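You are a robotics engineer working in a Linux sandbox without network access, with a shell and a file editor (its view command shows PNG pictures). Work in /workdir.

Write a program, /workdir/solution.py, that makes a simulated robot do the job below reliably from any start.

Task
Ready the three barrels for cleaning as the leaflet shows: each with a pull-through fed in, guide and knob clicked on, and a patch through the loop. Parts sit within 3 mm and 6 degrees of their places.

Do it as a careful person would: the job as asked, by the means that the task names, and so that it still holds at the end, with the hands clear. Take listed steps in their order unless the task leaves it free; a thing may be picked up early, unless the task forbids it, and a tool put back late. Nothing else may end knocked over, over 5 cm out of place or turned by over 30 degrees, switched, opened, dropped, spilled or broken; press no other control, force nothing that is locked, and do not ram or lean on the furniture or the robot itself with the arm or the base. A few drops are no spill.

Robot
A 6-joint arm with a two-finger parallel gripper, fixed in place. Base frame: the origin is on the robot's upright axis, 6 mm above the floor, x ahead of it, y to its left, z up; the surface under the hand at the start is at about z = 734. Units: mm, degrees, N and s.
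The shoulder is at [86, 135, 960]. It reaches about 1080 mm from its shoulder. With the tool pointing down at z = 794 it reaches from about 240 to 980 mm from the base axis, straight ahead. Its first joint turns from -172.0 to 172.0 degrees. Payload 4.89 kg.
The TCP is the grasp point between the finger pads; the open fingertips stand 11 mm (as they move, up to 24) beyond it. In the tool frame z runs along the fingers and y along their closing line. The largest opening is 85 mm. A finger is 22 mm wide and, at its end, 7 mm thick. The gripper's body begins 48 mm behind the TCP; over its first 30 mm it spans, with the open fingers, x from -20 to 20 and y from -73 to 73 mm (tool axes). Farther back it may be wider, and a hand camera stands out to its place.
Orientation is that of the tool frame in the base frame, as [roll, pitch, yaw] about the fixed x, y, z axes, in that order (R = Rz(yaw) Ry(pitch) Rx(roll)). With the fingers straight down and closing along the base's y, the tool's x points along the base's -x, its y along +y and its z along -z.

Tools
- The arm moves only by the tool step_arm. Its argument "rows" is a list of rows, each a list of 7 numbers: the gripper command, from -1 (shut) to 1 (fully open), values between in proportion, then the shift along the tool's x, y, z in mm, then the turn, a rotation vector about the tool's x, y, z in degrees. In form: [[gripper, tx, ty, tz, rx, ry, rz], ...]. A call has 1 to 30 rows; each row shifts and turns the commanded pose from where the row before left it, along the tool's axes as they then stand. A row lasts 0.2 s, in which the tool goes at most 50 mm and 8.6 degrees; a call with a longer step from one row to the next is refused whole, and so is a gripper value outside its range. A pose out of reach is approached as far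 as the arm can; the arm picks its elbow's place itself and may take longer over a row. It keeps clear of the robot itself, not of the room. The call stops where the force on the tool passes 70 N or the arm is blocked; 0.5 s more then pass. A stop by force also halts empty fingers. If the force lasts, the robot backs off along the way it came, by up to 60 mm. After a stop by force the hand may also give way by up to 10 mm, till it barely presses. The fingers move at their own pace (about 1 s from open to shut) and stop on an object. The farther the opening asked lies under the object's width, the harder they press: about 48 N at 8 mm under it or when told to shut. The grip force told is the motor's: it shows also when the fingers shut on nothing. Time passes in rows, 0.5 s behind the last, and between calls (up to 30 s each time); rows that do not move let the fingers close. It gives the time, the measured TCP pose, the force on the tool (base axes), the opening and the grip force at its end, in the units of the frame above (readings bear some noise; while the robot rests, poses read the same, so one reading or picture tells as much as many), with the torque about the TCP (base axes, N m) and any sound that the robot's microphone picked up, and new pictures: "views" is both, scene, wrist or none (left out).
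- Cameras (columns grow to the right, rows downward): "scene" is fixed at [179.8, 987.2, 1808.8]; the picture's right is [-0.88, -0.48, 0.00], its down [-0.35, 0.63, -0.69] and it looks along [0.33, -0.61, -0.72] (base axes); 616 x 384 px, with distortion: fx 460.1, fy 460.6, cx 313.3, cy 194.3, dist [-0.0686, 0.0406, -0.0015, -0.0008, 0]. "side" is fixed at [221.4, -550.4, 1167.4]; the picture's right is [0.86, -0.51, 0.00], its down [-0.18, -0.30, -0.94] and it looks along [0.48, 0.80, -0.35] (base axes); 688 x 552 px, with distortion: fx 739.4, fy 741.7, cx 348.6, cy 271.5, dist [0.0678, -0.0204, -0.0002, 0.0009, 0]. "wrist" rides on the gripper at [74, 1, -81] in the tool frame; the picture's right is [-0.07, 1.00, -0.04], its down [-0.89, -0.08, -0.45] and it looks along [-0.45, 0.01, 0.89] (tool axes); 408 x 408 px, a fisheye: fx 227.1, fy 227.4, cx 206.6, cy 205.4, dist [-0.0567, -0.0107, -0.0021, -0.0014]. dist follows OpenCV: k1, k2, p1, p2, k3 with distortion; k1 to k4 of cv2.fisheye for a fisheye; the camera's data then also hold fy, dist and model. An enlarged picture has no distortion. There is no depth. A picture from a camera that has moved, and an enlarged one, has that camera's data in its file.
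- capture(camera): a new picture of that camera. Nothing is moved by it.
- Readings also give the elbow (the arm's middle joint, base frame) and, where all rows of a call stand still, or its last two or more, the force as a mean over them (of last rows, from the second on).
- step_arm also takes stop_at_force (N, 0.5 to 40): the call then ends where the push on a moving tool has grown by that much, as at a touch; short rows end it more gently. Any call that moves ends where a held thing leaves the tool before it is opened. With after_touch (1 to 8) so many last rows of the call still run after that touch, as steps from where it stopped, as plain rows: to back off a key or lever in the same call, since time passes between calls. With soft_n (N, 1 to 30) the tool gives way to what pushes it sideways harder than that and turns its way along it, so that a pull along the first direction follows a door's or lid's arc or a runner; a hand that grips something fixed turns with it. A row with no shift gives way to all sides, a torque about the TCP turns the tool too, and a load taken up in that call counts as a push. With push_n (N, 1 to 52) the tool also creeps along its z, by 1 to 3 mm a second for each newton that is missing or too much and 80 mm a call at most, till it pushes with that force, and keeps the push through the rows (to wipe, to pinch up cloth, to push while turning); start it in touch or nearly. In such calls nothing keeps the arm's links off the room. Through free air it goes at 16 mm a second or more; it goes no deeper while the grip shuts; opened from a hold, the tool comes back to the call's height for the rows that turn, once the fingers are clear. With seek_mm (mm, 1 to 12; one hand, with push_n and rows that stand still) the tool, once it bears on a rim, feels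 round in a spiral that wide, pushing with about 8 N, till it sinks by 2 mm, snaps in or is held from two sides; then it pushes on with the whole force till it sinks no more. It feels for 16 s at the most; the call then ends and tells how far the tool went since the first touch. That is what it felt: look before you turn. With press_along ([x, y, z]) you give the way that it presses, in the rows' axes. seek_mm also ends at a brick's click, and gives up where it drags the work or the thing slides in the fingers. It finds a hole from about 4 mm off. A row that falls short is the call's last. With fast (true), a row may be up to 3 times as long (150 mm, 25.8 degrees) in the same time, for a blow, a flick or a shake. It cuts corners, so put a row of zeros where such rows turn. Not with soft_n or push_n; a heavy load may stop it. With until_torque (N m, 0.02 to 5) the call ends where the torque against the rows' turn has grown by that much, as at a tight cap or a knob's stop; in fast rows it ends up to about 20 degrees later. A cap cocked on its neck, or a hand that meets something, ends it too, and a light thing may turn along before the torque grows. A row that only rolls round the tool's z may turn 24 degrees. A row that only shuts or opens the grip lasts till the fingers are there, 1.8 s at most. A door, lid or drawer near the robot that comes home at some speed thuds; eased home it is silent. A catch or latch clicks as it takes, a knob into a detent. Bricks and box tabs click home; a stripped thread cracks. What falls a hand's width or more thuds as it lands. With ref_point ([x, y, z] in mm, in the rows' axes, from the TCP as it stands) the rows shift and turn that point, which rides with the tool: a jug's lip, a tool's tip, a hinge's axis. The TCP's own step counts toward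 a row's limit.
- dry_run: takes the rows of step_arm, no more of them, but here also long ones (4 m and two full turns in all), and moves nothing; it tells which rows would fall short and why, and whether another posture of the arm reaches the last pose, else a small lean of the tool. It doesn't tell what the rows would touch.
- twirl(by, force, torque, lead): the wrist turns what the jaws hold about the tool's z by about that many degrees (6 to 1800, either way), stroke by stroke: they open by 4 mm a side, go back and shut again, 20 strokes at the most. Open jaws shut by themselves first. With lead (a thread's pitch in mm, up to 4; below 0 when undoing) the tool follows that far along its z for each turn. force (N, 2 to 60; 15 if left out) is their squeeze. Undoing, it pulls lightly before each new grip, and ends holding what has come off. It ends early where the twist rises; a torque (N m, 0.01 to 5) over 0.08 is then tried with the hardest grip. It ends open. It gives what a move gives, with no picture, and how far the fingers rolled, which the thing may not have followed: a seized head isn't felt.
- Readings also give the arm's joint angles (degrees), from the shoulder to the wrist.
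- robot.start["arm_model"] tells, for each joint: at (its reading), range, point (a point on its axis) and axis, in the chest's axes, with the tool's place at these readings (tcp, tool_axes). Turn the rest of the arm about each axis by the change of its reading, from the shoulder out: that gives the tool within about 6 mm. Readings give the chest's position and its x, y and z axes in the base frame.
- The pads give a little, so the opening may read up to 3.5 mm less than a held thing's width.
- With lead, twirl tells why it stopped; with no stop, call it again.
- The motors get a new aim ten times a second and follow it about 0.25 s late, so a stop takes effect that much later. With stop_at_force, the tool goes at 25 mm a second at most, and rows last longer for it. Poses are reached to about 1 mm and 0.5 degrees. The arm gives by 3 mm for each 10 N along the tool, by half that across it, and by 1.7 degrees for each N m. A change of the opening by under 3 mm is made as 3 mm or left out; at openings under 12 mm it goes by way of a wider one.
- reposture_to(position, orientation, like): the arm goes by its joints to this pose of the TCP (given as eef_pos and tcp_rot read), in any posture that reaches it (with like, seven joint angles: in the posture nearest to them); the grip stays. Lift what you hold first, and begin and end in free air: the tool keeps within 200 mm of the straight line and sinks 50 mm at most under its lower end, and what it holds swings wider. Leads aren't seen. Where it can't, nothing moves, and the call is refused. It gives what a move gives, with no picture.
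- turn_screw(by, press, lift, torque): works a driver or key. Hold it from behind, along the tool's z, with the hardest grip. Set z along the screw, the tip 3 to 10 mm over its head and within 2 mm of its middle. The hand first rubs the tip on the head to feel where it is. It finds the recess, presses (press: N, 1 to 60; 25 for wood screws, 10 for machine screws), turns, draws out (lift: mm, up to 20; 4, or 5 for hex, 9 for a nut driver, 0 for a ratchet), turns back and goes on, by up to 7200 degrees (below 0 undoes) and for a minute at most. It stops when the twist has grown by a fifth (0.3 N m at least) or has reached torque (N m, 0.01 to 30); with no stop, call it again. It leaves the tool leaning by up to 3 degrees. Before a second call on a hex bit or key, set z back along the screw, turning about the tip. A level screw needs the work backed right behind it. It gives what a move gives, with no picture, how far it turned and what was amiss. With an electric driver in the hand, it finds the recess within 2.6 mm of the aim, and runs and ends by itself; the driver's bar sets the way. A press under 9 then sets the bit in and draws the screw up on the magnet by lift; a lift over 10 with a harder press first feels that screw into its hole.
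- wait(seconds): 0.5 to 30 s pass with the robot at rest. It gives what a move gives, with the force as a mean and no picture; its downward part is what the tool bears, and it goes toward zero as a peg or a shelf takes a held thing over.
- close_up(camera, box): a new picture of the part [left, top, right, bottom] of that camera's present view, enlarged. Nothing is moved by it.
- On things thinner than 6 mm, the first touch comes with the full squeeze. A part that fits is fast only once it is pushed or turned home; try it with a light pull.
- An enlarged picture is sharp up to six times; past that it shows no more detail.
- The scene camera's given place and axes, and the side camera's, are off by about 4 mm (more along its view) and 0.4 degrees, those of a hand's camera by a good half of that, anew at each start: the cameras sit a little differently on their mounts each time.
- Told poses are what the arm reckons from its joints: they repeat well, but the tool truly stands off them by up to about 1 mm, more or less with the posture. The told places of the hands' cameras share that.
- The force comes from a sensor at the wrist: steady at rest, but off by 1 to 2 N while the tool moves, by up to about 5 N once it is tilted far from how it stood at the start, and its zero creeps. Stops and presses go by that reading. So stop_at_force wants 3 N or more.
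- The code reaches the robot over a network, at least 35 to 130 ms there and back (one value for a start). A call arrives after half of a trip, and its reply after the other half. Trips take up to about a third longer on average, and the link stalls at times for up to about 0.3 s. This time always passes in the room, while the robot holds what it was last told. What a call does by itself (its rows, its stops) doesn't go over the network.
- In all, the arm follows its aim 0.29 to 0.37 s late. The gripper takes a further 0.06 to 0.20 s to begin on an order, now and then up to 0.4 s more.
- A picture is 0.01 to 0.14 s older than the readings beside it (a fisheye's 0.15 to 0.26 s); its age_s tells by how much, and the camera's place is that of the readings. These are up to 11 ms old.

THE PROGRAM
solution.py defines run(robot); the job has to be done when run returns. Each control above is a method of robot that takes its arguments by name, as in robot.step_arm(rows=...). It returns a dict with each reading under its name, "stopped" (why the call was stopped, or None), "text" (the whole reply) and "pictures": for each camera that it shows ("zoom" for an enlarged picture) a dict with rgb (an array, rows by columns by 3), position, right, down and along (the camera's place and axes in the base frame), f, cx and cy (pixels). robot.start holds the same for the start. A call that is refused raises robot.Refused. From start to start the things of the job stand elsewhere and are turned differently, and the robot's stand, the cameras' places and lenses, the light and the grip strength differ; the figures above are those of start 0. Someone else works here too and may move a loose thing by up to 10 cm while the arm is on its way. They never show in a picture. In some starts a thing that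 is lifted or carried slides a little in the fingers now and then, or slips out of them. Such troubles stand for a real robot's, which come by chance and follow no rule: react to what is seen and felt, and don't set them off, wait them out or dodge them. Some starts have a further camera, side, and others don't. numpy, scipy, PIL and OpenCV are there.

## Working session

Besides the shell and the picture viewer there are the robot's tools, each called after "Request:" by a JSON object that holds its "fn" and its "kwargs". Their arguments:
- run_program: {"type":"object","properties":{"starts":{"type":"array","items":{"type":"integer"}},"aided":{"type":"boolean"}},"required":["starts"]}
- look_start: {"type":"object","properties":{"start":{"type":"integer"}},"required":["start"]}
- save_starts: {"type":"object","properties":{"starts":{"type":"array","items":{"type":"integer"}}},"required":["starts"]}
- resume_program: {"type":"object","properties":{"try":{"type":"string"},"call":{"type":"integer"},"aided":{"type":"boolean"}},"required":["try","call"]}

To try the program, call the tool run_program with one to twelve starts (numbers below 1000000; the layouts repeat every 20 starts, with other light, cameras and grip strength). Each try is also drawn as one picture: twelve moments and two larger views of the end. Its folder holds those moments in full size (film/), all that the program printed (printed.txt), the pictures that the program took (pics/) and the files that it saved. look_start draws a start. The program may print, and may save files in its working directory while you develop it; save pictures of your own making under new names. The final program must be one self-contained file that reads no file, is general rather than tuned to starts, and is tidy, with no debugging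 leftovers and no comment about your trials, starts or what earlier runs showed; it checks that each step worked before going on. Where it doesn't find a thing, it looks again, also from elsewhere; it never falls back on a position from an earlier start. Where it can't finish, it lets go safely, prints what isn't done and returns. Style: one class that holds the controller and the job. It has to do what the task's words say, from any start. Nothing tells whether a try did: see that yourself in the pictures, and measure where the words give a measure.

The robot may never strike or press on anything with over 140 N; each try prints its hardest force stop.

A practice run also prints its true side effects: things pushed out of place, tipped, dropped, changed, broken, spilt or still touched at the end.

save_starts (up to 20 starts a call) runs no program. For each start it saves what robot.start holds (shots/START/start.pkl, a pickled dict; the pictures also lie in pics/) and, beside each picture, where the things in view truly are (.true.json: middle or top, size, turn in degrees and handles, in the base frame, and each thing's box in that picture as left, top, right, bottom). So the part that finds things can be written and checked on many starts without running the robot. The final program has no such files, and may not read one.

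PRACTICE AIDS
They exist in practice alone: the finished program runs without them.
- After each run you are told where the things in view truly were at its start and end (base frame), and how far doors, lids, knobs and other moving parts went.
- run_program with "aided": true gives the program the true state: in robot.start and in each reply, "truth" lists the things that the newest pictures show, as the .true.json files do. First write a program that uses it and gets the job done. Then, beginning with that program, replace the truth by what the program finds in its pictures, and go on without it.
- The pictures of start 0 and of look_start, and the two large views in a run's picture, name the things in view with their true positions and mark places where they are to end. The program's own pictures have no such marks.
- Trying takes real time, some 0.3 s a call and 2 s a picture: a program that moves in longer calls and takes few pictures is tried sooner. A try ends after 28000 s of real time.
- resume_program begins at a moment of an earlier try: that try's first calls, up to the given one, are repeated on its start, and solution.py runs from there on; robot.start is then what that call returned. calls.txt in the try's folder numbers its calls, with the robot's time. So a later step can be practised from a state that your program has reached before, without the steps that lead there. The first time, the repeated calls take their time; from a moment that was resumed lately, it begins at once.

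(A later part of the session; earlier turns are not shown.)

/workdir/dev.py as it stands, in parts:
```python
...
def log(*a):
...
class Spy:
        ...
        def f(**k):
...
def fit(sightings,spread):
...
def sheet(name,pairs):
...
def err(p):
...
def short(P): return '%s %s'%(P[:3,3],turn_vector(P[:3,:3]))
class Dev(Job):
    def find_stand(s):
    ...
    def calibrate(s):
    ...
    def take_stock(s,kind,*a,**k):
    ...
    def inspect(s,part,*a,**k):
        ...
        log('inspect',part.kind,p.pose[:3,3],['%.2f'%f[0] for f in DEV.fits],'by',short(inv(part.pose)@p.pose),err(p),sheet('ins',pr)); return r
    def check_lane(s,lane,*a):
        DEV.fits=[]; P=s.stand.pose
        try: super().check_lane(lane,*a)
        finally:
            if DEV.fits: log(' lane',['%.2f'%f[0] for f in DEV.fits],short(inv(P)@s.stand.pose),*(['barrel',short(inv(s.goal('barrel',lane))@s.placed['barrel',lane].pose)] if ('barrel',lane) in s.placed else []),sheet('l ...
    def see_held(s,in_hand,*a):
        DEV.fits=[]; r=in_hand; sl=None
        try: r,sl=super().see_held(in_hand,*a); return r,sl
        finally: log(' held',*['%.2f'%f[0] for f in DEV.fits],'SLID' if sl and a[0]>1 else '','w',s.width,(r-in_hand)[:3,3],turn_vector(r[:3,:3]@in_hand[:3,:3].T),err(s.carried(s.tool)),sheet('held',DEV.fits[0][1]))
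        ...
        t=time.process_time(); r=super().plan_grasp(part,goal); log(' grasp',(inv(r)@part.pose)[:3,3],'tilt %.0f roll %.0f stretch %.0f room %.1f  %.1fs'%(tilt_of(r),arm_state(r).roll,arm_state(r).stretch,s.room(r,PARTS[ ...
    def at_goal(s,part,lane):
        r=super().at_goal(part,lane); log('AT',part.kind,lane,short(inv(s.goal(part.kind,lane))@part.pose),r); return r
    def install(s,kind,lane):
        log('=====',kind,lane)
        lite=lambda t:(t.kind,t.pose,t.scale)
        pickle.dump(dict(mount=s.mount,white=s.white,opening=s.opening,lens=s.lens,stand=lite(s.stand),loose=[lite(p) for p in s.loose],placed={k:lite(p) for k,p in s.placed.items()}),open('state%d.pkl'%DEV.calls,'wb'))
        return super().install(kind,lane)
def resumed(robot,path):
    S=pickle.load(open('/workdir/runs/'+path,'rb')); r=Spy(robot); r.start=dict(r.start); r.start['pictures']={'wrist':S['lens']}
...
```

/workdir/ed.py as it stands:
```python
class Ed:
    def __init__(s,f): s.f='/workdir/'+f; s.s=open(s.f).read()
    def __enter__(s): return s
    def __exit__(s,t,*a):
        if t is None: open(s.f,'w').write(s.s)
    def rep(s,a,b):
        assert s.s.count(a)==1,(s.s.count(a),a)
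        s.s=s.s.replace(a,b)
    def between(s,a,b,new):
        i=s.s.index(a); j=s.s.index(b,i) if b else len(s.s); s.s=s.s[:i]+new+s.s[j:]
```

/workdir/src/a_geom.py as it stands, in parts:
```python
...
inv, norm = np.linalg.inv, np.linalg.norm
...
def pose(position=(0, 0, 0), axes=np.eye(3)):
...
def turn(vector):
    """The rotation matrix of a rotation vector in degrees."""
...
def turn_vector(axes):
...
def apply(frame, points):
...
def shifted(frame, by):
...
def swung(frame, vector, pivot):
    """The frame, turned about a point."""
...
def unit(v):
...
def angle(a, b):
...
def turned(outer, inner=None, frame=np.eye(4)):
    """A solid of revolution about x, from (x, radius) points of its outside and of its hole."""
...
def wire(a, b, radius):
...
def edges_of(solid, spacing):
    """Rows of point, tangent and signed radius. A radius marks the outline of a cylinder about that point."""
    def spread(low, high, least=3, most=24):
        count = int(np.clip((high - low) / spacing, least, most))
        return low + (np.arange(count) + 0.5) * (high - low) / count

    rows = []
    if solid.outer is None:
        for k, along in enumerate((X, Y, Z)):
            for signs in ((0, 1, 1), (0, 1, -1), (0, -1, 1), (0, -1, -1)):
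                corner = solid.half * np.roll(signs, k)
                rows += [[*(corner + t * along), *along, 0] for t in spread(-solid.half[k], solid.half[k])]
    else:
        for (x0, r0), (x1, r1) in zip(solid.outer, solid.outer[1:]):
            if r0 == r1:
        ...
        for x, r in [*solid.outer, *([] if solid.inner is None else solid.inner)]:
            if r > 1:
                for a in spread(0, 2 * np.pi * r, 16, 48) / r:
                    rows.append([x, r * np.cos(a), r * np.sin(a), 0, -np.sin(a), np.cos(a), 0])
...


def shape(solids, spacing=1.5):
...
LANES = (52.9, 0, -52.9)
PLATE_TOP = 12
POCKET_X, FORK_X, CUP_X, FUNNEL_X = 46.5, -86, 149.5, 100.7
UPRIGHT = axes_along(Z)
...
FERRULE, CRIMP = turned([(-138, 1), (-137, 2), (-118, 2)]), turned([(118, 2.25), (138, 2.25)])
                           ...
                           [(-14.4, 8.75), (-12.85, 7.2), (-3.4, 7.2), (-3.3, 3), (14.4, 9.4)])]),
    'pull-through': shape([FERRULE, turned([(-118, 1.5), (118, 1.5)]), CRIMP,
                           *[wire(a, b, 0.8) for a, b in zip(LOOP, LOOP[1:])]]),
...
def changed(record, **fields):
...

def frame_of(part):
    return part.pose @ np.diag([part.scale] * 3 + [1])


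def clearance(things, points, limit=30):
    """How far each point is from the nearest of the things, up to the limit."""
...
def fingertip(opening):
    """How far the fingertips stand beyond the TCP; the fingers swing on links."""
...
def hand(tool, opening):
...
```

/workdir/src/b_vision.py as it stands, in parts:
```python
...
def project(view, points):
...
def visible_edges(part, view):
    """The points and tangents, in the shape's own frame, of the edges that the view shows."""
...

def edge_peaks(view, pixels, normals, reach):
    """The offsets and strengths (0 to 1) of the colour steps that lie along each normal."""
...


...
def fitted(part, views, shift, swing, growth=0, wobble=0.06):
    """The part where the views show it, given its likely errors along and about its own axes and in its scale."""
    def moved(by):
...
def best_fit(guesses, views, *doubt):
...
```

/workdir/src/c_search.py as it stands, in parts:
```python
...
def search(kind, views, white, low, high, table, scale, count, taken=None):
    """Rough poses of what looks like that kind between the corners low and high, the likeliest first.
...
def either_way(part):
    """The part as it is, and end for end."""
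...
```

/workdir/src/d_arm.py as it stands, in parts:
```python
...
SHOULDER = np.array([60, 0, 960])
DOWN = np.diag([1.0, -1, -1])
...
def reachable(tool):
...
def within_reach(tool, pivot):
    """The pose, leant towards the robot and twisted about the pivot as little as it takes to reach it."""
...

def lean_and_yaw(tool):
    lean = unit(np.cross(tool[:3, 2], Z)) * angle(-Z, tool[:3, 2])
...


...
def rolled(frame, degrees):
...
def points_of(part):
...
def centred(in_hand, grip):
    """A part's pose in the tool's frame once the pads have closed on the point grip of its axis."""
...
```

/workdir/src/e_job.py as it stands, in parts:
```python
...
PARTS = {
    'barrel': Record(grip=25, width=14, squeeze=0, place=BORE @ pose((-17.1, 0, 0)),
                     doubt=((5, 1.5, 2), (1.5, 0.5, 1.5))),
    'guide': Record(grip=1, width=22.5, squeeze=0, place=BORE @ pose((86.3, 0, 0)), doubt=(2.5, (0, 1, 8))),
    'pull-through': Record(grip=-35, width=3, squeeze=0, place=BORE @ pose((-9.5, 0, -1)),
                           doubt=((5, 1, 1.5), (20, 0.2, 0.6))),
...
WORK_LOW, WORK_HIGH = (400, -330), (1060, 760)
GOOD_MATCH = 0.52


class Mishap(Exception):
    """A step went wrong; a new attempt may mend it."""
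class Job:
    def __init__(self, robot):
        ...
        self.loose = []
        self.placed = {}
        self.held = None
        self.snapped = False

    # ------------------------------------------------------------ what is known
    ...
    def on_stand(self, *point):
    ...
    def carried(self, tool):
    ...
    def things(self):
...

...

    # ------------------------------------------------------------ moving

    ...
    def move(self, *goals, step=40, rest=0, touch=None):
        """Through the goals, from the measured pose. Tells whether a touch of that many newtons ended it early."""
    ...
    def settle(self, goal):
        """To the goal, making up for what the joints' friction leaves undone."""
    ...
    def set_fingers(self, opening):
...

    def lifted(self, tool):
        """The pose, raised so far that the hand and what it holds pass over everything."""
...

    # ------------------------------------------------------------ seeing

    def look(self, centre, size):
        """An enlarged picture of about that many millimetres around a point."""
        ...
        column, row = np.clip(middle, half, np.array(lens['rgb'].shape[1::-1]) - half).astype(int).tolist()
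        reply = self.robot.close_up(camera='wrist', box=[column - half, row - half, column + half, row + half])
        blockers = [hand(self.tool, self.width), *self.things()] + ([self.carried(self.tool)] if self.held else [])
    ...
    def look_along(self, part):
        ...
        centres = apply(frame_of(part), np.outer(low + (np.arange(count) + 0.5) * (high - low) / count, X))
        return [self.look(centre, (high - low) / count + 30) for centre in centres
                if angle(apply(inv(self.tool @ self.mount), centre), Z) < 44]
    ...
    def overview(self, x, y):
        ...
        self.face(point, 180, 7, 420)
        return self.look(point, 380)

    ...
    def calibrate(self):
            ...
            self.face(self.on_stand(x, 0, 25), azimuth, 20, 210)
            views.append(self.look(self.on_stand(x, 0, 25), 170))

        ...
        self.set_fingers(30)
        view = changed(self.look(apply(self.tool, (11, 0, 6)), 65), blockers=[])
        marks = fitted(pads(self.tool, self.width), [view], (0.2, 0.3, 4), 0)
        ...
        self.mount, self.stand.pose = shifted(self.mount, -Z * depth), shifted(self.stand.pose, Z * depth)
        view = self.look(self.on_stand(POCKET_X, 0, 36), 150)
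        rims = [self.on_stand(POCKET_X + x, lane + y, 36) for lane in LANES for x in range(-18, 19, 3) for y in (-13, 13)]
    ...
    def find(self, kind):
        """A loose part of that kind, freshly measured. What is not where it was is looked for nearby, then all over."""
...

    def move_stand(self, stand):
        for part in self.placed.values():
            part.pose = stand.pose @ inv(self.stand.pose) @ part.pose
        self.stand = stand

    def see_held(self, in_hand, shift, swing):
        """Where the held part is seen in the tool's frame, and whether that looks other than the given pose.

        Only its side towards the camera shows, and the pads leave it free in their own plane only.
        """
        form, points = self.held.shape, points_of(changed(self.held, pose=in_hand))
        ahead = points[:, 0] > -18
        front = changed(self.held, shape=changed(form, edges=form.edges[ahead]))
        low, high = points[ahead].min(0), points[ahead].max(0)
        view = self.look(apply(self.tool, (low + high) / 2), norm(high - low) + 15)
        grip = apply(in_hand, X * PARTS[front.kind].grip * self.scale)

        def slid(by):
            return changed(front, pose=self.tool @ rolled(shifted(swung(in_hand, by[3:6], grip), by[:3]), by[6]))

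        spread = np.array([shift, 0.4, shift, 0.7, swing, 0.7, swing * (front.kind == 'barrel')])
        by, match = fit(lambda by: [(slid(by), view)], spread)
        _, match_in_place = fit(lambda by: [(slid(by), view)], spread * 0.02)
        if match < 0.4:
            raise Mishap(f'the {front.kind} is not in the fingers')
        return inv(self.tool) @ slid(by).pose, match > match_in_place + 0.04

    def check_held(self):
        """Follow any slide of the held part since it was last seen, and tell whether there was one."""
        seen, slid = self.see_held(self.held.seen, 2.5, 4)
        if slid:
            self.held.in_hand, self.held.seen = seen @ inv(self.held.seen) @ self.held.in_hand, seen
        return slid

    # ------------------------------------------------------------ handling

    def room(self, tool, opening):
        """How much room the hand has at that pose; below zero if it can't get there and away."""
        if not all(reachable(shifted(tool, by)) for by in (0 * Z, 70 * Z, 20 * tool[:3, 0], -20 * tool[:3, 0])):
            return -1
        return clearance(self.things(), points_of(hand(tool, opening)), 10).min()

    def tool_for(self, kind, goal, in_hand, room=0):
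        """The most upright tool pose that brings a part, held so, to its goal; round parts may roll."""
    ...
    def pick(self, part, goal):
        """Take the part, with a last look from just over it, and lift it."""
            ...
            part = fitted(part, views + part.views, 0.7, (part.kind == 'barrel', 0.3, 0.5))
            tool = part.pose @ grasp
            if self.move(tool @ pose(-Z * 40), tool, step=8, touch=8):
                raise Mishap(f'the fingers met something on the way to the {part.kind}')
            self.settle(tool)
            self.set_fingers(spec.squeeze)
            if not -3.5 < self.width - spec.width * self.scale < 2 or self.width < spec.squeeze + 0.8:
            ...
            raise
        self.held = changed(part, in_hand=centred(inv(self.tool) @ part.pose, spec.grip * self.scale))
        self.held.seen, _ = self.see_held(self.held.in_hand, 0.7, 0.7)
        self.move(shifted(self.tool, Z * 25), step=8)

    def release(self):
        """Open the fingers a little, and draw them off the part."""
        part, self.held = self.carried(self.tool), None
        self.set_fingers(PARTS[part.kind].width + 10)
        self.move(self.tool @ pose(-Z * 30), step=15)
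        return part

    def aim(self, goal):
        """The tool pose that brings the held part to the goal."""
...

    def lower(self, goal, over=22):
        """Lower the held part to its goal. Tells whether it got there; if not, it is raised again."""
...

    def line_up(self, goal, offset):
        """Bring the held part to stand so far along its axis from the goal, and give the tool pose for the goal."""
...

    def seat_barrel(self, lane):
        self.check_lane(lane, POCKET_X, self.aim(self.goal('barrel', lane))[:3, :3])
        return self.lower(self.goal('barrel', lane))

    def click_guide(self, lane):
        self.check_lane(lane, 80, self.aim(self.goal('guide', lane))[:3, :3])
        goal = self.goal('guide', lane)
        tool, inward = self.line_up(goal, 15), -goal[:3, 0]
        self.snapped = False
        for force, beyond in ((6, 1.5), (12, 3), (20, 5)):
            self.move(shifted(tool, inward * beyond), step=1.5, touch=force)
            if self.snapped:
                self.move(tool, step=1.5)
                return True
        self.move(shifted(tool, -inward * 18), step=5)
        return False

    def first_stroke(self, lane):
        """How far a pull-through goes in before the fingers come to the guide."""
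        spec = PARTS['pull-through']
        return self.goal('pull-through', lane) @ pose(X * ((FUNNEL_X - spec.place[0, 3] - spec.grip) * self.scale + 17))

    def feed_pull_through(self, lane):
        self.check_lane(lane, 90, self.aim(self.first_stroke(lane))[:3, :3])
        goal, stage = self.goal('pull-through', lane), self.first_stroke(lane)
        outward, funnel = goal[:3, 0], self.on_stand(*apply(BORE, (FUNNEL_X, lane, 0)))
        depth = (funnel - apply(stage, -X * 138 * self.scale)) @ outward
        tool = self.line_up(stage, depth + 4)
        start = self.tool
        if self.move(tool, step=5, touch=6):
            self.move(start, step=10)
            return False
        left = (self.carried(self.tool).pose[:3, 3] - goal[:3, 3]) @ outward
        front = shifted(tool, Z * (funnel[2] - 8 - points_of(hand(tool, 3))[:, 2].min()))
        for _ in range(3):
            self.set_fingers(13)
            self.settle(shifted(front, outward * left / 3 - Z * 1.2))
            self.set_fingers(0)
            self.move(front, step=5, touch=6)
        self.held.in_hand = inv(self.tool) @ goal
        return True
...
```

```bash
cd /workdir && python3 - <<'E'
from ed import Ed
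with Ed('src/a_geom.py') as e:
    e.rep("            if r > 1:\n","            if r > 1.5:\n")
    e.rep("POCKET_X, FORK_X, CUP_X, FUNNEL_X = 46.5, -86, 149.5, 100.7","MUZZLE_X, FORK_X, POCKET_X, BREECH_X, FUNNEL_X, CUP_X = -117.1, -86, 46.5, 82.9, 100.7, 149.5\nTIP_X, NECK_X, LOOP_X = -138, -118, 138\nKNOB_HALF, KNOB_DEPTH = 16.5, 14")
    e.rep("[FERRULE, turned([(-118, 1.5), (118, 1.5)]), CRIMP,","[FERRULE, wire(-118 * X, -94 * X, 1.5), wire(-94 * X, 118 * X, 1.5), CRIMP,")
    e.rep("def frame_of(part):",'''def cropped(part, keep):
    """The part with only those of its edges that are marked."""
    return changed(part, shape=changed(part.shape, edges=part.shape.edges[keep]))


def frame_of(part):''')
with Ed('src/b_vision.py') as e:
    e.rep("def edge_peaks(",'''def outline_shift(part, moved, view):
    """By how many pixels the part's edges lie elsewhere in the view once it has moved."""
    points, tangents = visible_edges(part, view)
    here, ahead, there = (project(view, apply(frame_of(which), points + by * tangents))
                          for which, by in ((part, 0), (part, 0.1), (moved, 0)))
    return np.percentile(np.abs(((there - here) * unit(ahead - here)[:, ::-1]) @ (1, -1)), 95)


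def edge_peaks(''')
with Ed('src/d_arm.py') as e:
    e.rep("def lean_and_yaw(",'''def workable(tool):
    """Whether the arm reaches the pose, and can come and go there."""
    return all(reachable(shifted(tool, by)) for by in (0 * Z, 70 * Z, 20 * tool[:3, 0], -20 * tool[:3, 0]))


def about_axis(axis, tool):
    """A tool pose given in the frame axis, rolled about that frame's x as little as it takes to reach it."""
    for degrees in sorted(range(-44, 45, 4), key=abs):
        if workable(rolled(axis, degrees) @ tool):
            return rolled(axis, degrees) @ tool
    raise Mishap('a place on the stand is out of reach')


def lean_and_yaw(''')
with Ed('src/e_job.py') as e:
    e.rep("GOOD_MATCH = 0.52\n","GOOD_MATCH = 0.52\nNUDGES = 0.9 * np.array([(0, 0), (0, 1), (0, -1), (1, 0), (-1, 0), (0, 2), (0, -2)])\nROD, ROD_OPENING = 'pull-through', 15\n")
    e.rep("        self.placed = {}\n","        self.placed = {}\n        self.done = set()\n        self.clearing = None\n")
    e.between("    def at_goal(","    # ------------------------------------------------------------ moving",'''    def bore(self, lane, x):
        """The frame on the axis of a lane's barrel, at the stand's x."""
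        return self.placed['barrel', lane].pose @ pose(X * (x - PARTS['barrel'].place[0, 3]) * self.scale)

    def error_of(self, kind, lane):
        """A placed part's pose in the frame of its goal."""
        return inv(self.goal(kind, lane)) @ self.placed[kind, lane].pose

''')
    e.rep("    def lifted(self",'''    def press(self, way, force):
        """Creep along the way till the hand bears with that force."""
        self.move(rest=3)
        free = self.force
        for _ in range(14):
            missing = force - (free - self.force) @ way
            if missing < 0.6:
                return
            self.move(shifted(self.tool, way * np.clip(0.4 * missing, 0.6, 1)), rest=3)
        raise Mishap('the fingers found nothing to bear on')

    def lifted(self''')
    e.rep("    # ------------------------------------------------------------ seeing",'''    def descend(self, tool):
        """Bring the open fingers to a pose along their own line, with care."""
        if self.move(tool @ pose(-Z * 40), tool, step=8, touch=8):
            self.move(tool @ pose(-Z * 45), step=15)
            raise Mishap('the fingers met something on their way')
        self.settle(tool)

    # ------------------------------------------------------------ seeing''')
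    e.between("    def look(self","        reply = self.robot.close_up",'''    def look(self, points, margin):
        """An enlarged picture of the points and about that many millimetres around them."""
        lens, local = self.lens, apply(inv(self.tool @ self.mount), np.reshape(points, (-1, 3)))
        off_axis = np.arccos(unit(local)[:, 2:])
        radius = lens['f'] * off_axis * np.polyval([*lens['dist'][::-1], 1], off_axis ** 2)
        pixels = (lens['cx'], lens['cy']) + radius * unit(local[:, :2])
        half = np.ptp(pixels, axis=0).max() / 2 + lens['f'] * np.arctan(margin / norm(local, axis=1).mean())
        half, middle = int(np.clip(half, 30, 125)), (pixels.min(0) + pixels.max(0)) / 2
        column, row = np.clip(middle, half, np.array(lens['rgb'].shape[1::-1]) - half).astype(int).tolist()
''')
    e.rep("self.look(centre, (high - low) / count + 30)","self.look(centre, (high - low) / count / 2 + 15)")
    e.rep("self.look(point, 380)","self.look(point, 190)")
    e.rep("self.look(self.on_stand(x, 0, 25), 170)","self.look(self.on_stand(x, 0, 25), 85)")
    e.rep("(11, 0, 6)), 65)","(11, 0, 6)), 33)")
    e.rep("self.on_stand(POCKET_X, 0, 36), 150)","self.on_stand(POCKET_X, 0, 36), 75)")
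    e.between("    def check_lane(","    # ------------------------------------------------------------ handling",'''    def move_stand(self, stand):
        for part in self.placed.values():
            part.pose = stand.pose @ inv(self.stand.pose) @ part.pose
        self.stand = stand

    def follow_stand(self, lane, x):
        """Measure the stand and a lane's barrel anew from where the hand is. Tells whether the stand was there."""
        view = self.look(self.on_stand(x, lane / 2, 30), 70)
        stand = fitted(self.stand, [view], (2, 1.5, 0), (0, 0, 0.4))
        if stand.match < GOOD_MATCH:
            return False
        self.move_stand(stand)
        if ('barrel', lane) in self.placed:
            barrel = changed(self.placed['barrel', lane], pose=self.goal('barrel', lane))
            self.placed['barrel', lane] = fitted(barrel, [view], (0.4, 0.4, 0), (0, 0, 0.15), wobble=0)
        return True

    def find_stand_again(self):
        middle = self.stand.pose[:2, 3]
        views = [self.overview(*self.on_stand(x, 0, 0)[:2]) for x in (-130, 130)]
        guesses = [self.stand]
        for rough in search('stand', views, self.white, middle - 330, middle + 330, self.table, self.scale, 3):
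            guesses += [changed(self.stand, pose=shifted(way.pose, -Z * PLATE_TOP)) for way in either_way(rough)
                        if way.pose[:3, 0] @ self.stand.pose[:3, 0] > 0]
        views = [changed(view, blockers=view.blockers[:1]) for view in views]
        self.move_stand(best_fit(guesses, views, (7, 7, 0), (0, 0, 3)))

    def check_lane(self, lane, x, axes, opening=None):
        """Look at a lane from just over its point x, with the tool's axes as they will stand there."""
        for _ in range(3):
            point = self.on_stand(x, lane, 35)
            self.travel(within_reach(pose(point - axes @ (45, 0, 95), axes), point), opening)
            if self.follow_stand(lane, x):
                return
            self.find_stand_again()
        raise Mishap('the stand is not to be seen')

    def see_rod(self, lane, low, high, offsets, rolls=(0,)):
        """Measure a lane's pull-through by its stretch from low to high. Tells whether that was to be seen."""
        rod, along = self.placed[ROD, lane], self.error_of(ROD, lane)[0, 3]
        piece = cropped(rod, (rod.shape.edges[:, 0] > low) & (rod.shape.edges[:, 0] < high))
        guesses = [changed(piece, pose=rolled(self.goal(ROD, lane) @ pose(X * (along + offset)), roll))
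                   for offset in offsets for roll in rolls]
        view = self.look(np.vstack([points_of(guess) for guess in guesses]), 8)
        seen = best_fit(guesses, [view], (1.5, 0.7, 0.2), (12 * (len(rolls) > 1), 0, 0), 0, 0.02)
        if seen.match > 0.45:
            rod.pose = seen.pose
        return seen.match > 0.45

    def see_tip(self, lane):
        return self.see_rod(lane, TIP_X - 1, NECK_X + 20, np.arange(-3, 13, 3))

    def see_loop(self, lane):
        return self.see_rod(lane, LOOP_X - 1, np.inf, (-3, 1, 5), range(-75, 90, 30))

    def see_held(self, in_hand, shift, swing):
        """Where the held part is seen in the tool's frame, and whether that looks other than the given pose.

        Only its side towards the camera shows, and the pads leave it free in their own plane only.
        """
        part = changed(self.held, pose=self.tool @ in_hand)
        part = cropped(part, apply(inv(self.tool), points_of(part))[:, 0] > -18)
        view = self.look(points_of(part), 14)
        grip = apply(in_hand, X * PARTS[part.kind].grip * self.scale)

        def slid(by):
            return changed(part, pose=self.tool @ rolled(shifted(swung(in_hand, by[3:6], grip), by[:3]), by[6]))

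        by, match = fit(lambda by: [(slid(by), view)], [shift, 0.4, shift, 0.7, swing, 0.7, 4 * (part.kind == 'barrel')])
        if match < 0.4:
            raise Mishap(f'the {part.kind} is not in the fingers')
        return inv(self.tool) @ slid(by).pose, outline_shift(part, slid(by), view) > 3.5

    def check_held(self):
        """Follow any slide of the held part since it was last seen."""
        seen, slid = self.see_held(self.held.in_hand, 2.5, 4)
        if slid:
            self.held.in_hand, self.held.slid = seen, True

''')
    e.between("        if not all(reachable(shifted","    def tool_for",'''        return clearance(self.things(), points_of(hand(tool, opening)), 10).min() if workable(tool) else -1

''')
    e.between("            tool = part.pose @ grasp\n","            self.set_fingers(spec.squeeze)","            self.descend(part.pose @ grasp)\n")
    e.between("        self.held = changed(part, in_hand","        self.move(shifted(self.tool, Z * 25)",'''        self.held = changed(part, in_hand=centred(inv(self.tool) @ part.pose, spec.grip * self.scale), slid=False)
        self.held.in_hand, _ = self.see_held(self.held.in_hand, 0.4, 0.25)
''')
    e.between("    def release(self)","    def aim(",'''    def release(self):
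        """Open the fingers a little, and draw them off the part."""
        part, self.held = self.carried(self.tool), None
        self.set_fingers(PARTS[part.kind].width + 10)
        self.move(self.tool @ pose(-Z * 30), step=15)
        return part

''')
    e.between("    def lower(","    def line_up(",'''    def lower(self, goal, over):
        """Lower the held part to its goal, feeling about where it lands too high. Tells whether it got there."""
        self.travel(self.aim(goal))
        self.check_held()
        self.move(shifted(self.aim(goal), Z * (over + 4)), step=8, rest=2, touch=6)
        self.check_held()
        for nudge in NUDGES:
            tool = shifted(self.aim(goal), self.stand.pose[:3, :2] @ nudge)
            self.settle(shifted(tool, Z * over))
            if not self.move(shifted(tool, Z * 2), step=3, touch=6):
                self.move(shifted(self.tool, Z * (tool[2, 3] - self.tool[2, 3])), step=1, rest=2, touch=6)
            self.check_held()
            if self.carried(self.tool).pose[2, 3] < goal[2, 3] + 3:
                return True
            self.move(shifted(self.tool, Z * (tool[2, 3] + over - self.tool[2, 3])), step=8)
        return False

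    def set_down(self, place):
        """Leave the held part at a place off the stand, lowering it till it bears."""
        tool = self.aim(place)
        self.travel(tool)
        if not self.move(shifted(tool, Z * 8), step=8, touch=6):
            self.move(shifted(tool, -Z * 8), step=2, touch=5)
        self.loose.append(self.release())

''')
    e.between("    def seat_barrel(",None,'''    def seat_barrel(self, lane):
        self.check_lane(lane, POCKET_X, self.aim(self.goal('barrel', lane))[:3, :3])
        if not self.lower(self.goal('barrel', lane), 18):
            raise Mishap('the barrel does not go into its pocket')

    def click_guide(self, lane):
        self.snapped = False
        for force, beyond in ((6, 1.5), (12, 3), (20, 4)):
            self.check_lane(lane, 80, self.aim(self.goal('guide', lane))[:3, :3])
            goal = self.goal('guide', lane)
            tool, inward = self.line_up(goal, 15), -goal[:3, 0]
            self.move(shifted(tool, inward * beyond), step=1.5, rest=2, touch=force)
            if self.snapped or self.move(shifted(tool, -inward * 18), step=2, touch=4):
                return self.move(tool, step=1.5)
        raise Mishap('the guide does not click on')

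    def first_stroke(self, lane):
        """Where a pull-through is when it has gone in so far that the fingers come to the guide."""
        return self.bore(lane, FUNNEL_X - PARTS[ROD].grip) @ pose(X * 15)

    def start_rod(self, lane):
        self.check_lane(lane, 90, self.aim(self.first_stroke(lane))[:3, :3])
        tool = self.line_up(self.first_stroke(lane), (PARTS[ROD].grip - TIP_X) * self.scale - 11)
        if self.held.slid:
            raise Mishap('the pull-through has slid in the fingers')
        start = self.tool
        if self.move(tool, step=5, touch=3.5) and norm((self.tool - tool)[:3, 3]) > 25:
            self.move(start, step=10)
            raise Mishap('the pull-through does not go into the bore')
        self.follow_stand(lane, 75)

    def feed_rod(self, lane):
        """Work the pull-through in, stroke by stroke, taking it as it sags and bringing it onto the bore's axis."""
        rod, funnel = self.placed[ROD, lane], pose((15, 0, 16), turn(Z * 180) @ DOWN)
        for stroke in range(8):
            if self.error_of(ROD, lane)[0, 3] < 8:
                break
            if stroke == 0:
                self.check_lane(lane, 90, about_axis(self.bore(lane, FUNNEL_X), funnel)[:3, :3], ROD_OPENING)
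            front, breech = about_axis(self.bore(lane, FUNNEL_X), funnel), self.bore(lane, BREECH_X)
            inside = -apply(inv(breech) @ frame_of(rod), X * TIP_X)[0] / self.scale
            sag = np.degrees(2.3 / max(inside, 40)) * (inside < 150)
            length = min(self.error_of(ROD, lane)[0, 3], 56 * self.scale)
            back = breech @ pose(-Z * 1.2, turn(Y * sag)) @ pose(X * length) @ inv(breech) @ front
            (self.settle if stroke else self.descend)(back)
            self.grip_rod(lane)
            start = self.tool
            self.move(front, step=5, touch=3.5)
            pushed = shifted(rod.pose, breech[:3, 0] * (breech[:3, 0] @ (self.tool - start)[:3, 3]))
            self.set_fingers(ROD_OPENING)
            steady = self.follow_stand(lane, 75)
            rod.pose = pushed
            if not steady:
                self.find_rod(lane)
        self.centre_loop(lane, -1.2)

    def grip_rod(self, lane):
        self.set_fingers(0)
        if self.width < 1.2:
            self.set_fingers(ROD_OPENING)
            self.find_rod(lane)

    def find_rod(self, lane):
        """See how far in a pull-through is that was not where it should be, and have the step begin anew."""
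        self.check_lane(lane, 90, self.tool[:3, :3])
        views = [self.overview(*self.on_stand(x, lane, 0)[:2]) for x in (210, 10)]
        guesses = [changed(self.placed[ROD, lane], pose=self.goal(ROD, lane) @ pose(X * x)) for x in range(-20, 200, 8)]
        self.placed[ROD, lane] = best_fit(guesses, views, (3, 1, 2), (20, 1, 0.5))
        if self.placed[ROD, lane].match < 0.45:
            self.give_up_place(ROD, lane)
        raise Mishap('the pull-through was not where it should be')

    def centre_loop(self, lane, offset):
        """Take the pull-through by its crimp, and shift and roll it till its loop lies open over the cup."""
        crimp = pose((LOOP_X * self.scale - 11, 0, 18), DOWN)
        self.check_lane(lane, CUP_X - 10, about_axis(self.goal(ROD, lane), crimp)[:3, :3], ROD_OPENING)
        goal = self.goal(ROD, lane)
        towards_robot = 38 * np.sign((goal[:3, 3] - SHOULDER) @ goal[:3, 1])
        for attempt in range(8):
            if not self.see_loop(lane):
                self.find_rod(lane)
            error = self.error_of(ROD, lane)
            roll = (turn_vector(error[:3, :3])[0] + 90) % 180 - 90
            if abs(error[0, 3] - offset) < 1 and abs(roll) < 35:
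                return
            upright = inv(goal) @ about_axis(goal, crimp)
            leans = (0, 0) if abs(roll) < 35 else (towards_robot, 0) if roll * towards_robot > 0 else (0, towards_robot)
            here, there = (rolled(goal @ pose(X * x), lean) @ upright for x, lean in zip((error[0, 3], offset), leans))
            if attempt == 0:
                self.descend(goal @ pose(X * error[0, 3]) @ upright)
            self.settle(here)
            self.grip_rod(lane)
            self.settle(there)
            self.set_fingers(ROD_OPENING)
            self.placed[ROD, lane].pose = goal @ pose(X * offset)
            self.move(goal @ pose(X * offset) @ upright, rest=2)
        raise Mishap('the loop does not stay over the cup')

    def hang_knob(self, lane):
        """Slide the knob over the tip. The pull-through gives way at a touch, so the camera tells how deep it is."""
        self.check_lane(lane, MUZZLE_X, self.aim(self.goal('knob', lane))[:3, :3])
        if not self.see_tip(lane):
            raise Mishap('no tip shows at the muzzle')
        rod, muzzle = self.placed[ROD, lane], self.bore(lane, MUZZLE_X)
        at_tip = rod.pose @ pose(X * (TIP_X - KNOB_HALF) * self.scale)
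        tool, inward = self.line_up(at_tip, -4), at_tip[:3, 0]
        room = -apply(inv(muzzle) @ frame_of(rod), X * TIP_X)[0] - 1.5
        self.snapped, travel, depth = False, 0, 0
        for nudge in NUDGES:
            for wanted in (6.5, KNOB_DEPTH - 1):
                travel = min(travel + (wanted - depth) * self.scale, room)
                self.move(shifted(tool, at_tip[:3, :3] @ (travel, *nudge)), step=1.5, rest=3)
                self.see_tip(lane)
                depth = (self.carried(self.tool).pose - rod.pose)[:3, 3] @ inward / self.scale + KNOB_HALF - TIP_X
                if self.snapped or depth > KNOB_DEPTH - 3.5:
                    return
                if depth < 4.8:
                    break
            if travel >= room:
                break
        self.move(shifted(tool, -inward * 6), step=5)
        raise Mishap('the tip does not go into the knob')

    def see_knob(self, lane):
        """Measure a hanging knob and the tip in it, and give how deep that sits."""
        knob = self.placed['knob', lane]
        view = self.look(points_of(knob), 12)
        knob = fitted(changed(knob, pose=pose(knob.pose[:3, 3], self.bore(lane, 0)[:3, :3])), [view], (2, 1, 1), (0, 4, 2))
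        if knob.match < 0.45 or not self.see_tip(lane):
            self.give_up_place('knob', lane)
        self.placed['knob', lane] = knob
        return (inv(self.placed[ROD, lane].pose) @ knob.pose)[0, 3] / self.scale + KNOB_HALF - TIP_X

    def click_knob(self, lane):
        """Pinch the knob home: one fingertip bears on the rod behind its tip, the other is behind the knob."""
        side = np.sign((SHOULDER - self.stand.pose[:3, 3]) @ self.stand.pose[:3, 1])
        axes = turn(Y * -5) @ turn(Z * 90 * side) @ DOWN
        for force in (3, 3, 4.5, 4.5, 6, None):
            over = about_axis(self.goal('knob', lane), pose(Z * 24, axes))
            self.check_lane(lane, MUZZLE_X - 10, over[:3, :3], 55)
            depth, rod = self.see_knob(lane), self.placed[ROD, lane]
            if self.snapped or (force is None and depth > KNOB_DEPTH - 0.7):
                return self.centre_loop(lane, 0)
            neck = -apply(inv(self.bore(lane, MUZZLE_X)) @ frame_of(rod), X * NECK_X)[0]
            if neck < 8.6:
                self.centre_loop(lane, -1.2)
                self.placed['knob', lane].pose = self.goal('knob', lane) @ pose(-X * 3)
            elif force:
                gap = min((neck - 7) / 2, 1.5)
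                opening = (NECK_X - TIP_X - depth + 2 * KNOB_HALF) * self.scale + gap + 2
                edge = pose((NECK_X * self.scale + gap, 0, 1.5), axes) @ pose((0, -side * opening / 2, -fingertip(opening)))
                tool = about_axis(rod.pose, edge)
                self.set_fingers(opening)
                self.descend(tool @ pose(-Z * 3))
                self.press(tool[:3, 2], force)
                self.set_fingers(2 * KNOB_HALF * self.scale + 1.5)
                self.move(self.tool @ pose(-Z * 1.5))
                self.set_fingers(self.width + 4)
                self.move(self.tool @ pose(-Z * 30), step=8)
        raise Mishap('the knob does not click on')

    def insert_patch(self, lane):
        self.check_lane(lane, CUP_X - 20, self.aim(self.goal('patch', lane))[:3, :3])
        if not self.lower(self.goal('patch', lane), 36):
            raise Mishap('the patch does not go through the loop into the cup')

    def give_up_place(self, kind, lane):
        self.loose.append(self.placed.pop((kind, lane)))
        self.done.discard((kind, lane))
        raise Mishap(f'the {kind} is not at its place')

    def confirm(self, kind, lane):
        """See from two sides that a part sits at its place."""
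        part = self.inspect(changed(self.placed[kind, lane], pose=self.goal(kind, lane)))
        if part:
            self.placed[kind, lane] = part
        error = self.error_of(kind, lane)
        if not part or norm(error[:3, 3]) > 3 or angle(error[:3, 0], X) > 6:
            self.give_up_place(kind, lane)

    # ------------------------------------------------------------ the whole

    def clear_feed_line(self, lane):
        """Move any patch that stands in a pull-through's way to where a barrel has lain."""
        for patch in [part for part in self.loose if part.kind == 'patch']:
            x, y, _ = apply(inv(frame_of(self.stand)), patch.pose[:3, 3])
            if 160 < x < 440 and abs(y - lane) < (38 if x < 215 else 20):
                self.loose = [part for part in self.loose if part is not patch]
                patch = self.inspect(patch)
                if patch:
                    spots = apply(self.clearing, np.outer((0, -30, 30), X))
                    spot = spots[clearance(self.things(), spots, 20).argmax()]
                    place = pose((*spot[:2], self.table + 34 * self.scale), UPRIGHT)
                    self.pick(patch, place)
                    self.set_down(place)

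    def recover(self):
        """After a mishap, put a held part back where it came from, or note that it has fallen."""
        if self.held:
            self.move(rest=3)
            if self.width < PARTS[self.held.kind].squeeze + 0.8:
                fallen, self.held = self.carried(self.tool), None
                self.loose.append(changed(fallen, pose=shifted(fallen.pose, Z * (self.table + 20 - fallen.pose[2, 3]))))
            else:
                self.set_down(self.held.pose)
        elif self.width > self.opening + 0.8:
            self.set_fingers(self.width + 10)

    def install(self, kind, lane):
        """Fetch a part, put it in its lane and finish it there, with new attempts where that fails."""
        put, finish = {'barrel': (self.seat_barrel, None), 'guide': (self.click_guide, None),
                       ROD: (self.start_rod, self.feed_rod), 'knob': (self.hang_knob, self.click_knob),
                       'patch': (self.insert_patch, None)}[kind]
        for _ in range(6):
            try:
                self.recover()
                if (kind, lane) not in self.placed:
                    if kind == ROD:
                        self.clear_feed_line(lane)
                    if kind == 'knob' and self.error_of(ROD, lane)[0, 3] > 1:
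                        self.feed_rod(lane)
                    self.pick(self.find(kind), self.first_stroke(lane) if kind == ROD else self.goal(kind, lane))
                    if self.clearing is None:
                        self.clearing = self.held.pose @ pose(-X * 20)
                    put(lane)
                    self.placed[kind, lane] = self.release()
                finish(lane) if finish else self.confirm(kind, lane)
                return self.done.add((kind, lane))
            except (Mishap, self.robot.Refused) as mishap:
                self.report(mishap)

    def report(self, mishap):
        print(f'Mishap: {mishap}.')

    def run(self):
        views = self.find_stand()
        told = self.mount
        self.calibrate()
        views = [changed(view, camera=view.camera @ inv(told) @ self.mount) for view in views]
        for kind in PARTS:
            self.take_stock(kind, views)
        self.assemble()

    def assemble(self):
        lanes = sorted(LANES, key=lambda lane: -norm(self.on_stand(0, lane, 0) - SHOULDER))
        for kind in PARTS:
            for lane in lanes:
                if (kind, lane) not in self.done:
                    self.install(kind, lane)
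            lanes = [lane for lane in lanes if (kind, lane) in self.done]
        self.recover()
        self.overview(*self.stand.pose[:2, 3])


def run(robot):
    Job(robot).run()
''')
with Ed('dev.py') as e:
    e.between("    def check_lane(","    def see_held",'''    def follow_stand(s,lane,x):
        DEV.fits=[]; P=s.stand.pose; r=super().follow_stand(lane,x)
        log(' lane',r,*['%.2f'%f[0] for f in DEV.fits],short(inv(P)@s.stand.pose),*(['barrel',(inv(s.goal('barrel',lane))@s.placed['barrel',lane].pose)[:2,3]] if ('barrel',lane) in s.placed else []),sheet('lane',sum((f[1] for f in DEV.fits[-2:]),[]))); return r
    def see_rod(s,lane,low,*a):
        DEV.fits=[]; r=super().see_rod(lane,low,*a); m,pr=max(DEV.fits,key=lambda f:f[0]); E=s.error_of(ROD,lane)
        log(' tip' if low<0 else ' loop',r,'%.2f'%m,E[:3,3],'roll %.0f'%turn_vector(E[:3,:3])[0],err(s.placed[ROD,lane]),'knob %s'%(inv(s.goal('knob',lane))@s.carried(s.tool).pose)[:3,3] if s.held else '',sheet('rod',pr)); return r
    def see_knob(s,lane):
        r=super().see_knob(lane); log(' knob depth %.1f'%r,'%.2f'%s.placed['knob',lane].match,short(s.error_of('knob',lane))); return r
    def report(s,m): log('MISHAP',m); print(DEV.calls,m)
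    def confirm(s,kind,lane):
        super().confirm(kind,lane); log('AT',kind,lane,short(s.error_of(kind,lane)))
''')
    e.between("    def at_goal(","    def install","")
    e.rep("placed={k:lite(p) for k,p in s.placed.items()})","placed={k:lite(p) for k,p in s.placed.items()},done=s.done,clearing=s.clearing)")
    e.rep("    return s\n","    s.done=S.get('done',set(s.placed)); s.clearing=S.get('clearing')\n    return s\n")
E
cat > x.py <<'E'
def main(robot): resumed(robot,'020_start26/state230.pkl').assemble()
E
./mk.sh x.py
```

```text
1389 solution.py
```

Request:
{"fn": "resume_program", "kwargs": {"try": "020_start26", "call": 230, "aided": true}}

```text
start 26: the program ran to its end; ended at 2683 s after 1187 calls; force stops 0; side effects: none; picture: runs/032_start26/film.png
truly, at the start (base frame, mm): cleaning stand middle [841.0, 208.0, 757.0], turned -92.0 degrees; pistol barrel middle [739.0, 524.0, 756.0], turned -87.0 degrees; pull-through middle [654.0, 209.0, 756.0], turned 3.0 degrees; rolled patch middle [695.0, -40.0, 768.0], turned -76.0 degrees; pistol barrel middle [794.0, 527.0, 756.0], turned -87.0 degrees; pull-through middle [685.0, 211.0, 756.0], turned 3.0 degrees; rolled patch middle [712.0, -111.0, 768.0], turned 2.0 degrees; pistol barrel middle [849.0, 530.0, 756.0], turned -87.0 degrees; pull-through middle [717.0, 213.0, 756.0], turned 3.0 degrees; rolled patch middle [724.0, -159.0, 768.0], turned -23.0 degrees; bore guide middle [615.0, 558.0, 751.0], turned -175.0 degrees; pull knob middle [836.0, -28.0, 751.0], turned -79.0 degrees; bore guide middle [621.0, 509.0, 751.0], turned -173.0 degrees; pull knob middle [892.0, -16.0, 751.0], turned -79.0 degrees; bore guide middle [627.0, 459.0, 751.0], turned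 -172.0 degrees; pull knob middle [949.0, -4.0, 751.0], turned -79.0 degrees
truly, at the end (base frame, mm): cleaning stand middle [833.0, 200.0, 757.0], turned -94.0 degrees; pistol barrel middle [853.0, 63.0, 751.0], turned -73.0 degrees; pull-through middle [854.0, 78.0, 755.0], turned 2.0 degrees; rolled patch middle [695.0, -40.0, 768.0], turned -76.0 degrees; pistol barrel middle [834.0, 219.0, 774.0], turned -94.0 degrees; pull-through middle [832.0, 192.0, 778.0], turned -4.0 degrees; rolled patch middle [712.0, -111.0, 768.0], turned 2.0 degrees; pistol barrel middle [779.0, 222.0, 774.0], turned -94.0 degrees; pull-through middle [777.0, 196.0, 778.0], turned -3.0 degrees; rolled patch middle [724.0, -159.0, 768.0], turned -23.0 degrees; bore guide middle [772.0, 116.0, 780.0], turned -30.0 degrees; pull knob middle [891.0, 324.0, 756.0], turned 2.0 degrees; bore guide middle [826.0, 112.0, 780.0], turned -76.0 degrees; pull knob middle [845.0, 362.0, 762.0], turned 90.0 degrees; bore guide middle [842.0, -43.0, 762.0], turned -84.0 degrees; pull knob middle [949.0, -7.0, 751.0], turned -76.0 degrees
269 the stand is not to be seen
332 the knob is not at its place
389 the stand is not to be seen
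411 the stand is not to be seen
464 the stand is not to be seen
489 the pull-through was not where it should be
525 the knob is not at its place
585 no knob is to be seen
645 no knob is to be seen
705 no knob is to be seen
765 no knob is to be seen
825 no knob is to be seen
885 no knob is to be seen
945 no knob is to be seen
1005 no knob is to be seen
1065 no knob is to be seen
1125 no knob is to be seen
1185 no knob is to be seen
calls 1187 pics 524 real 1588 cpu 96
```

```bash
cd /workdir && ls runs | tail -5 && ls runs/032_start26 | head -100 && wc -l src/*.py dev.py x.py
```

```text
028_start3
029_start3
030_start3
031_start3
032_start26
calls.txt
d001_ins.pkl
d001_ins.png
d002_held.pkl
d002_held.png
d003_lane.pkl
d003_lane.png
d004_held.pkl
d004_held.png
d005_held.pkl
d005_held.png
d006_lane.pkl
d006_lane.png
d007_lane.pkl
d007_lane.png
d008_lane.pkl
d008_lane.png
d009_lane.pkl
d009_lane.png
d010_lane.pkl
d010_lane.png
d011_lane.pkl
d011_lane.png
d012_rod.pkl
d012_rod.png
d013_rod.pkl
d013_rod.png
d014_ins.pkl
d014_ins.png
d015_held.pkl
d015_held.png
d016_lane.pkl
d016_lane.png
d017_held.pkl
d017_held.png
d018_held.pkl
d018_held.png
d019_lane.pkl
d019_lane.png
d020_lane.pkl
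d020_lane.png
d021_lane.pkl
d021_lane.png
d022_lane.pkl
d022_lane.png
d023_lane.pkl
d023_lane.png
d024_lane.pkl
d024_lane.png
d025_rod.pkl
d025_rod.png
d026_rod.pkl
d026_rod.png
d027_ins.pkl
d027_ins.png
d028_held.pkl
d028_held.png
d029_lane.pkl
d029_lane.png
d030_held.pkl
d030_held.png
d031_held.pkl
d031_held.png
d032_lane.pkl
d032_lane.png
d033_lane.pkl
d033_lane.png
d034_lane.pkl
d034_lane.png
d035_lane.pkl
d035_lane.png
d036_lane.pkl
d036_lane.png
d037_lane.pkl
d037_lane.png
d038_rod.pkl
d038_rod.png
d039_rod.pkl
d039_rod.png
d040_ins.pkl
d040_ins.png
d041_held.pkl
d041_held.png
d042_lane.pkl
d042_lane.png
d043_rod.pkl
d043_rod.png
d044_held.pkl
d044_held.png
d045_held.pkl
d045_held.png
d046_rod.pkl
d046_rod.png
d047_rod.pkl
d047_rod.png
d048_rod.pkl
d048_rod.png
d049_rod.pkl
d049_rod.png
d050_lane.pkl
  214 src/a_geom.py
  141 src/b_vision.py
  109 src/c_search.py
   84 src/d_arm.py
  742 src/e_job.py
   98 dev.py
    1 x.py
 1389 total
```

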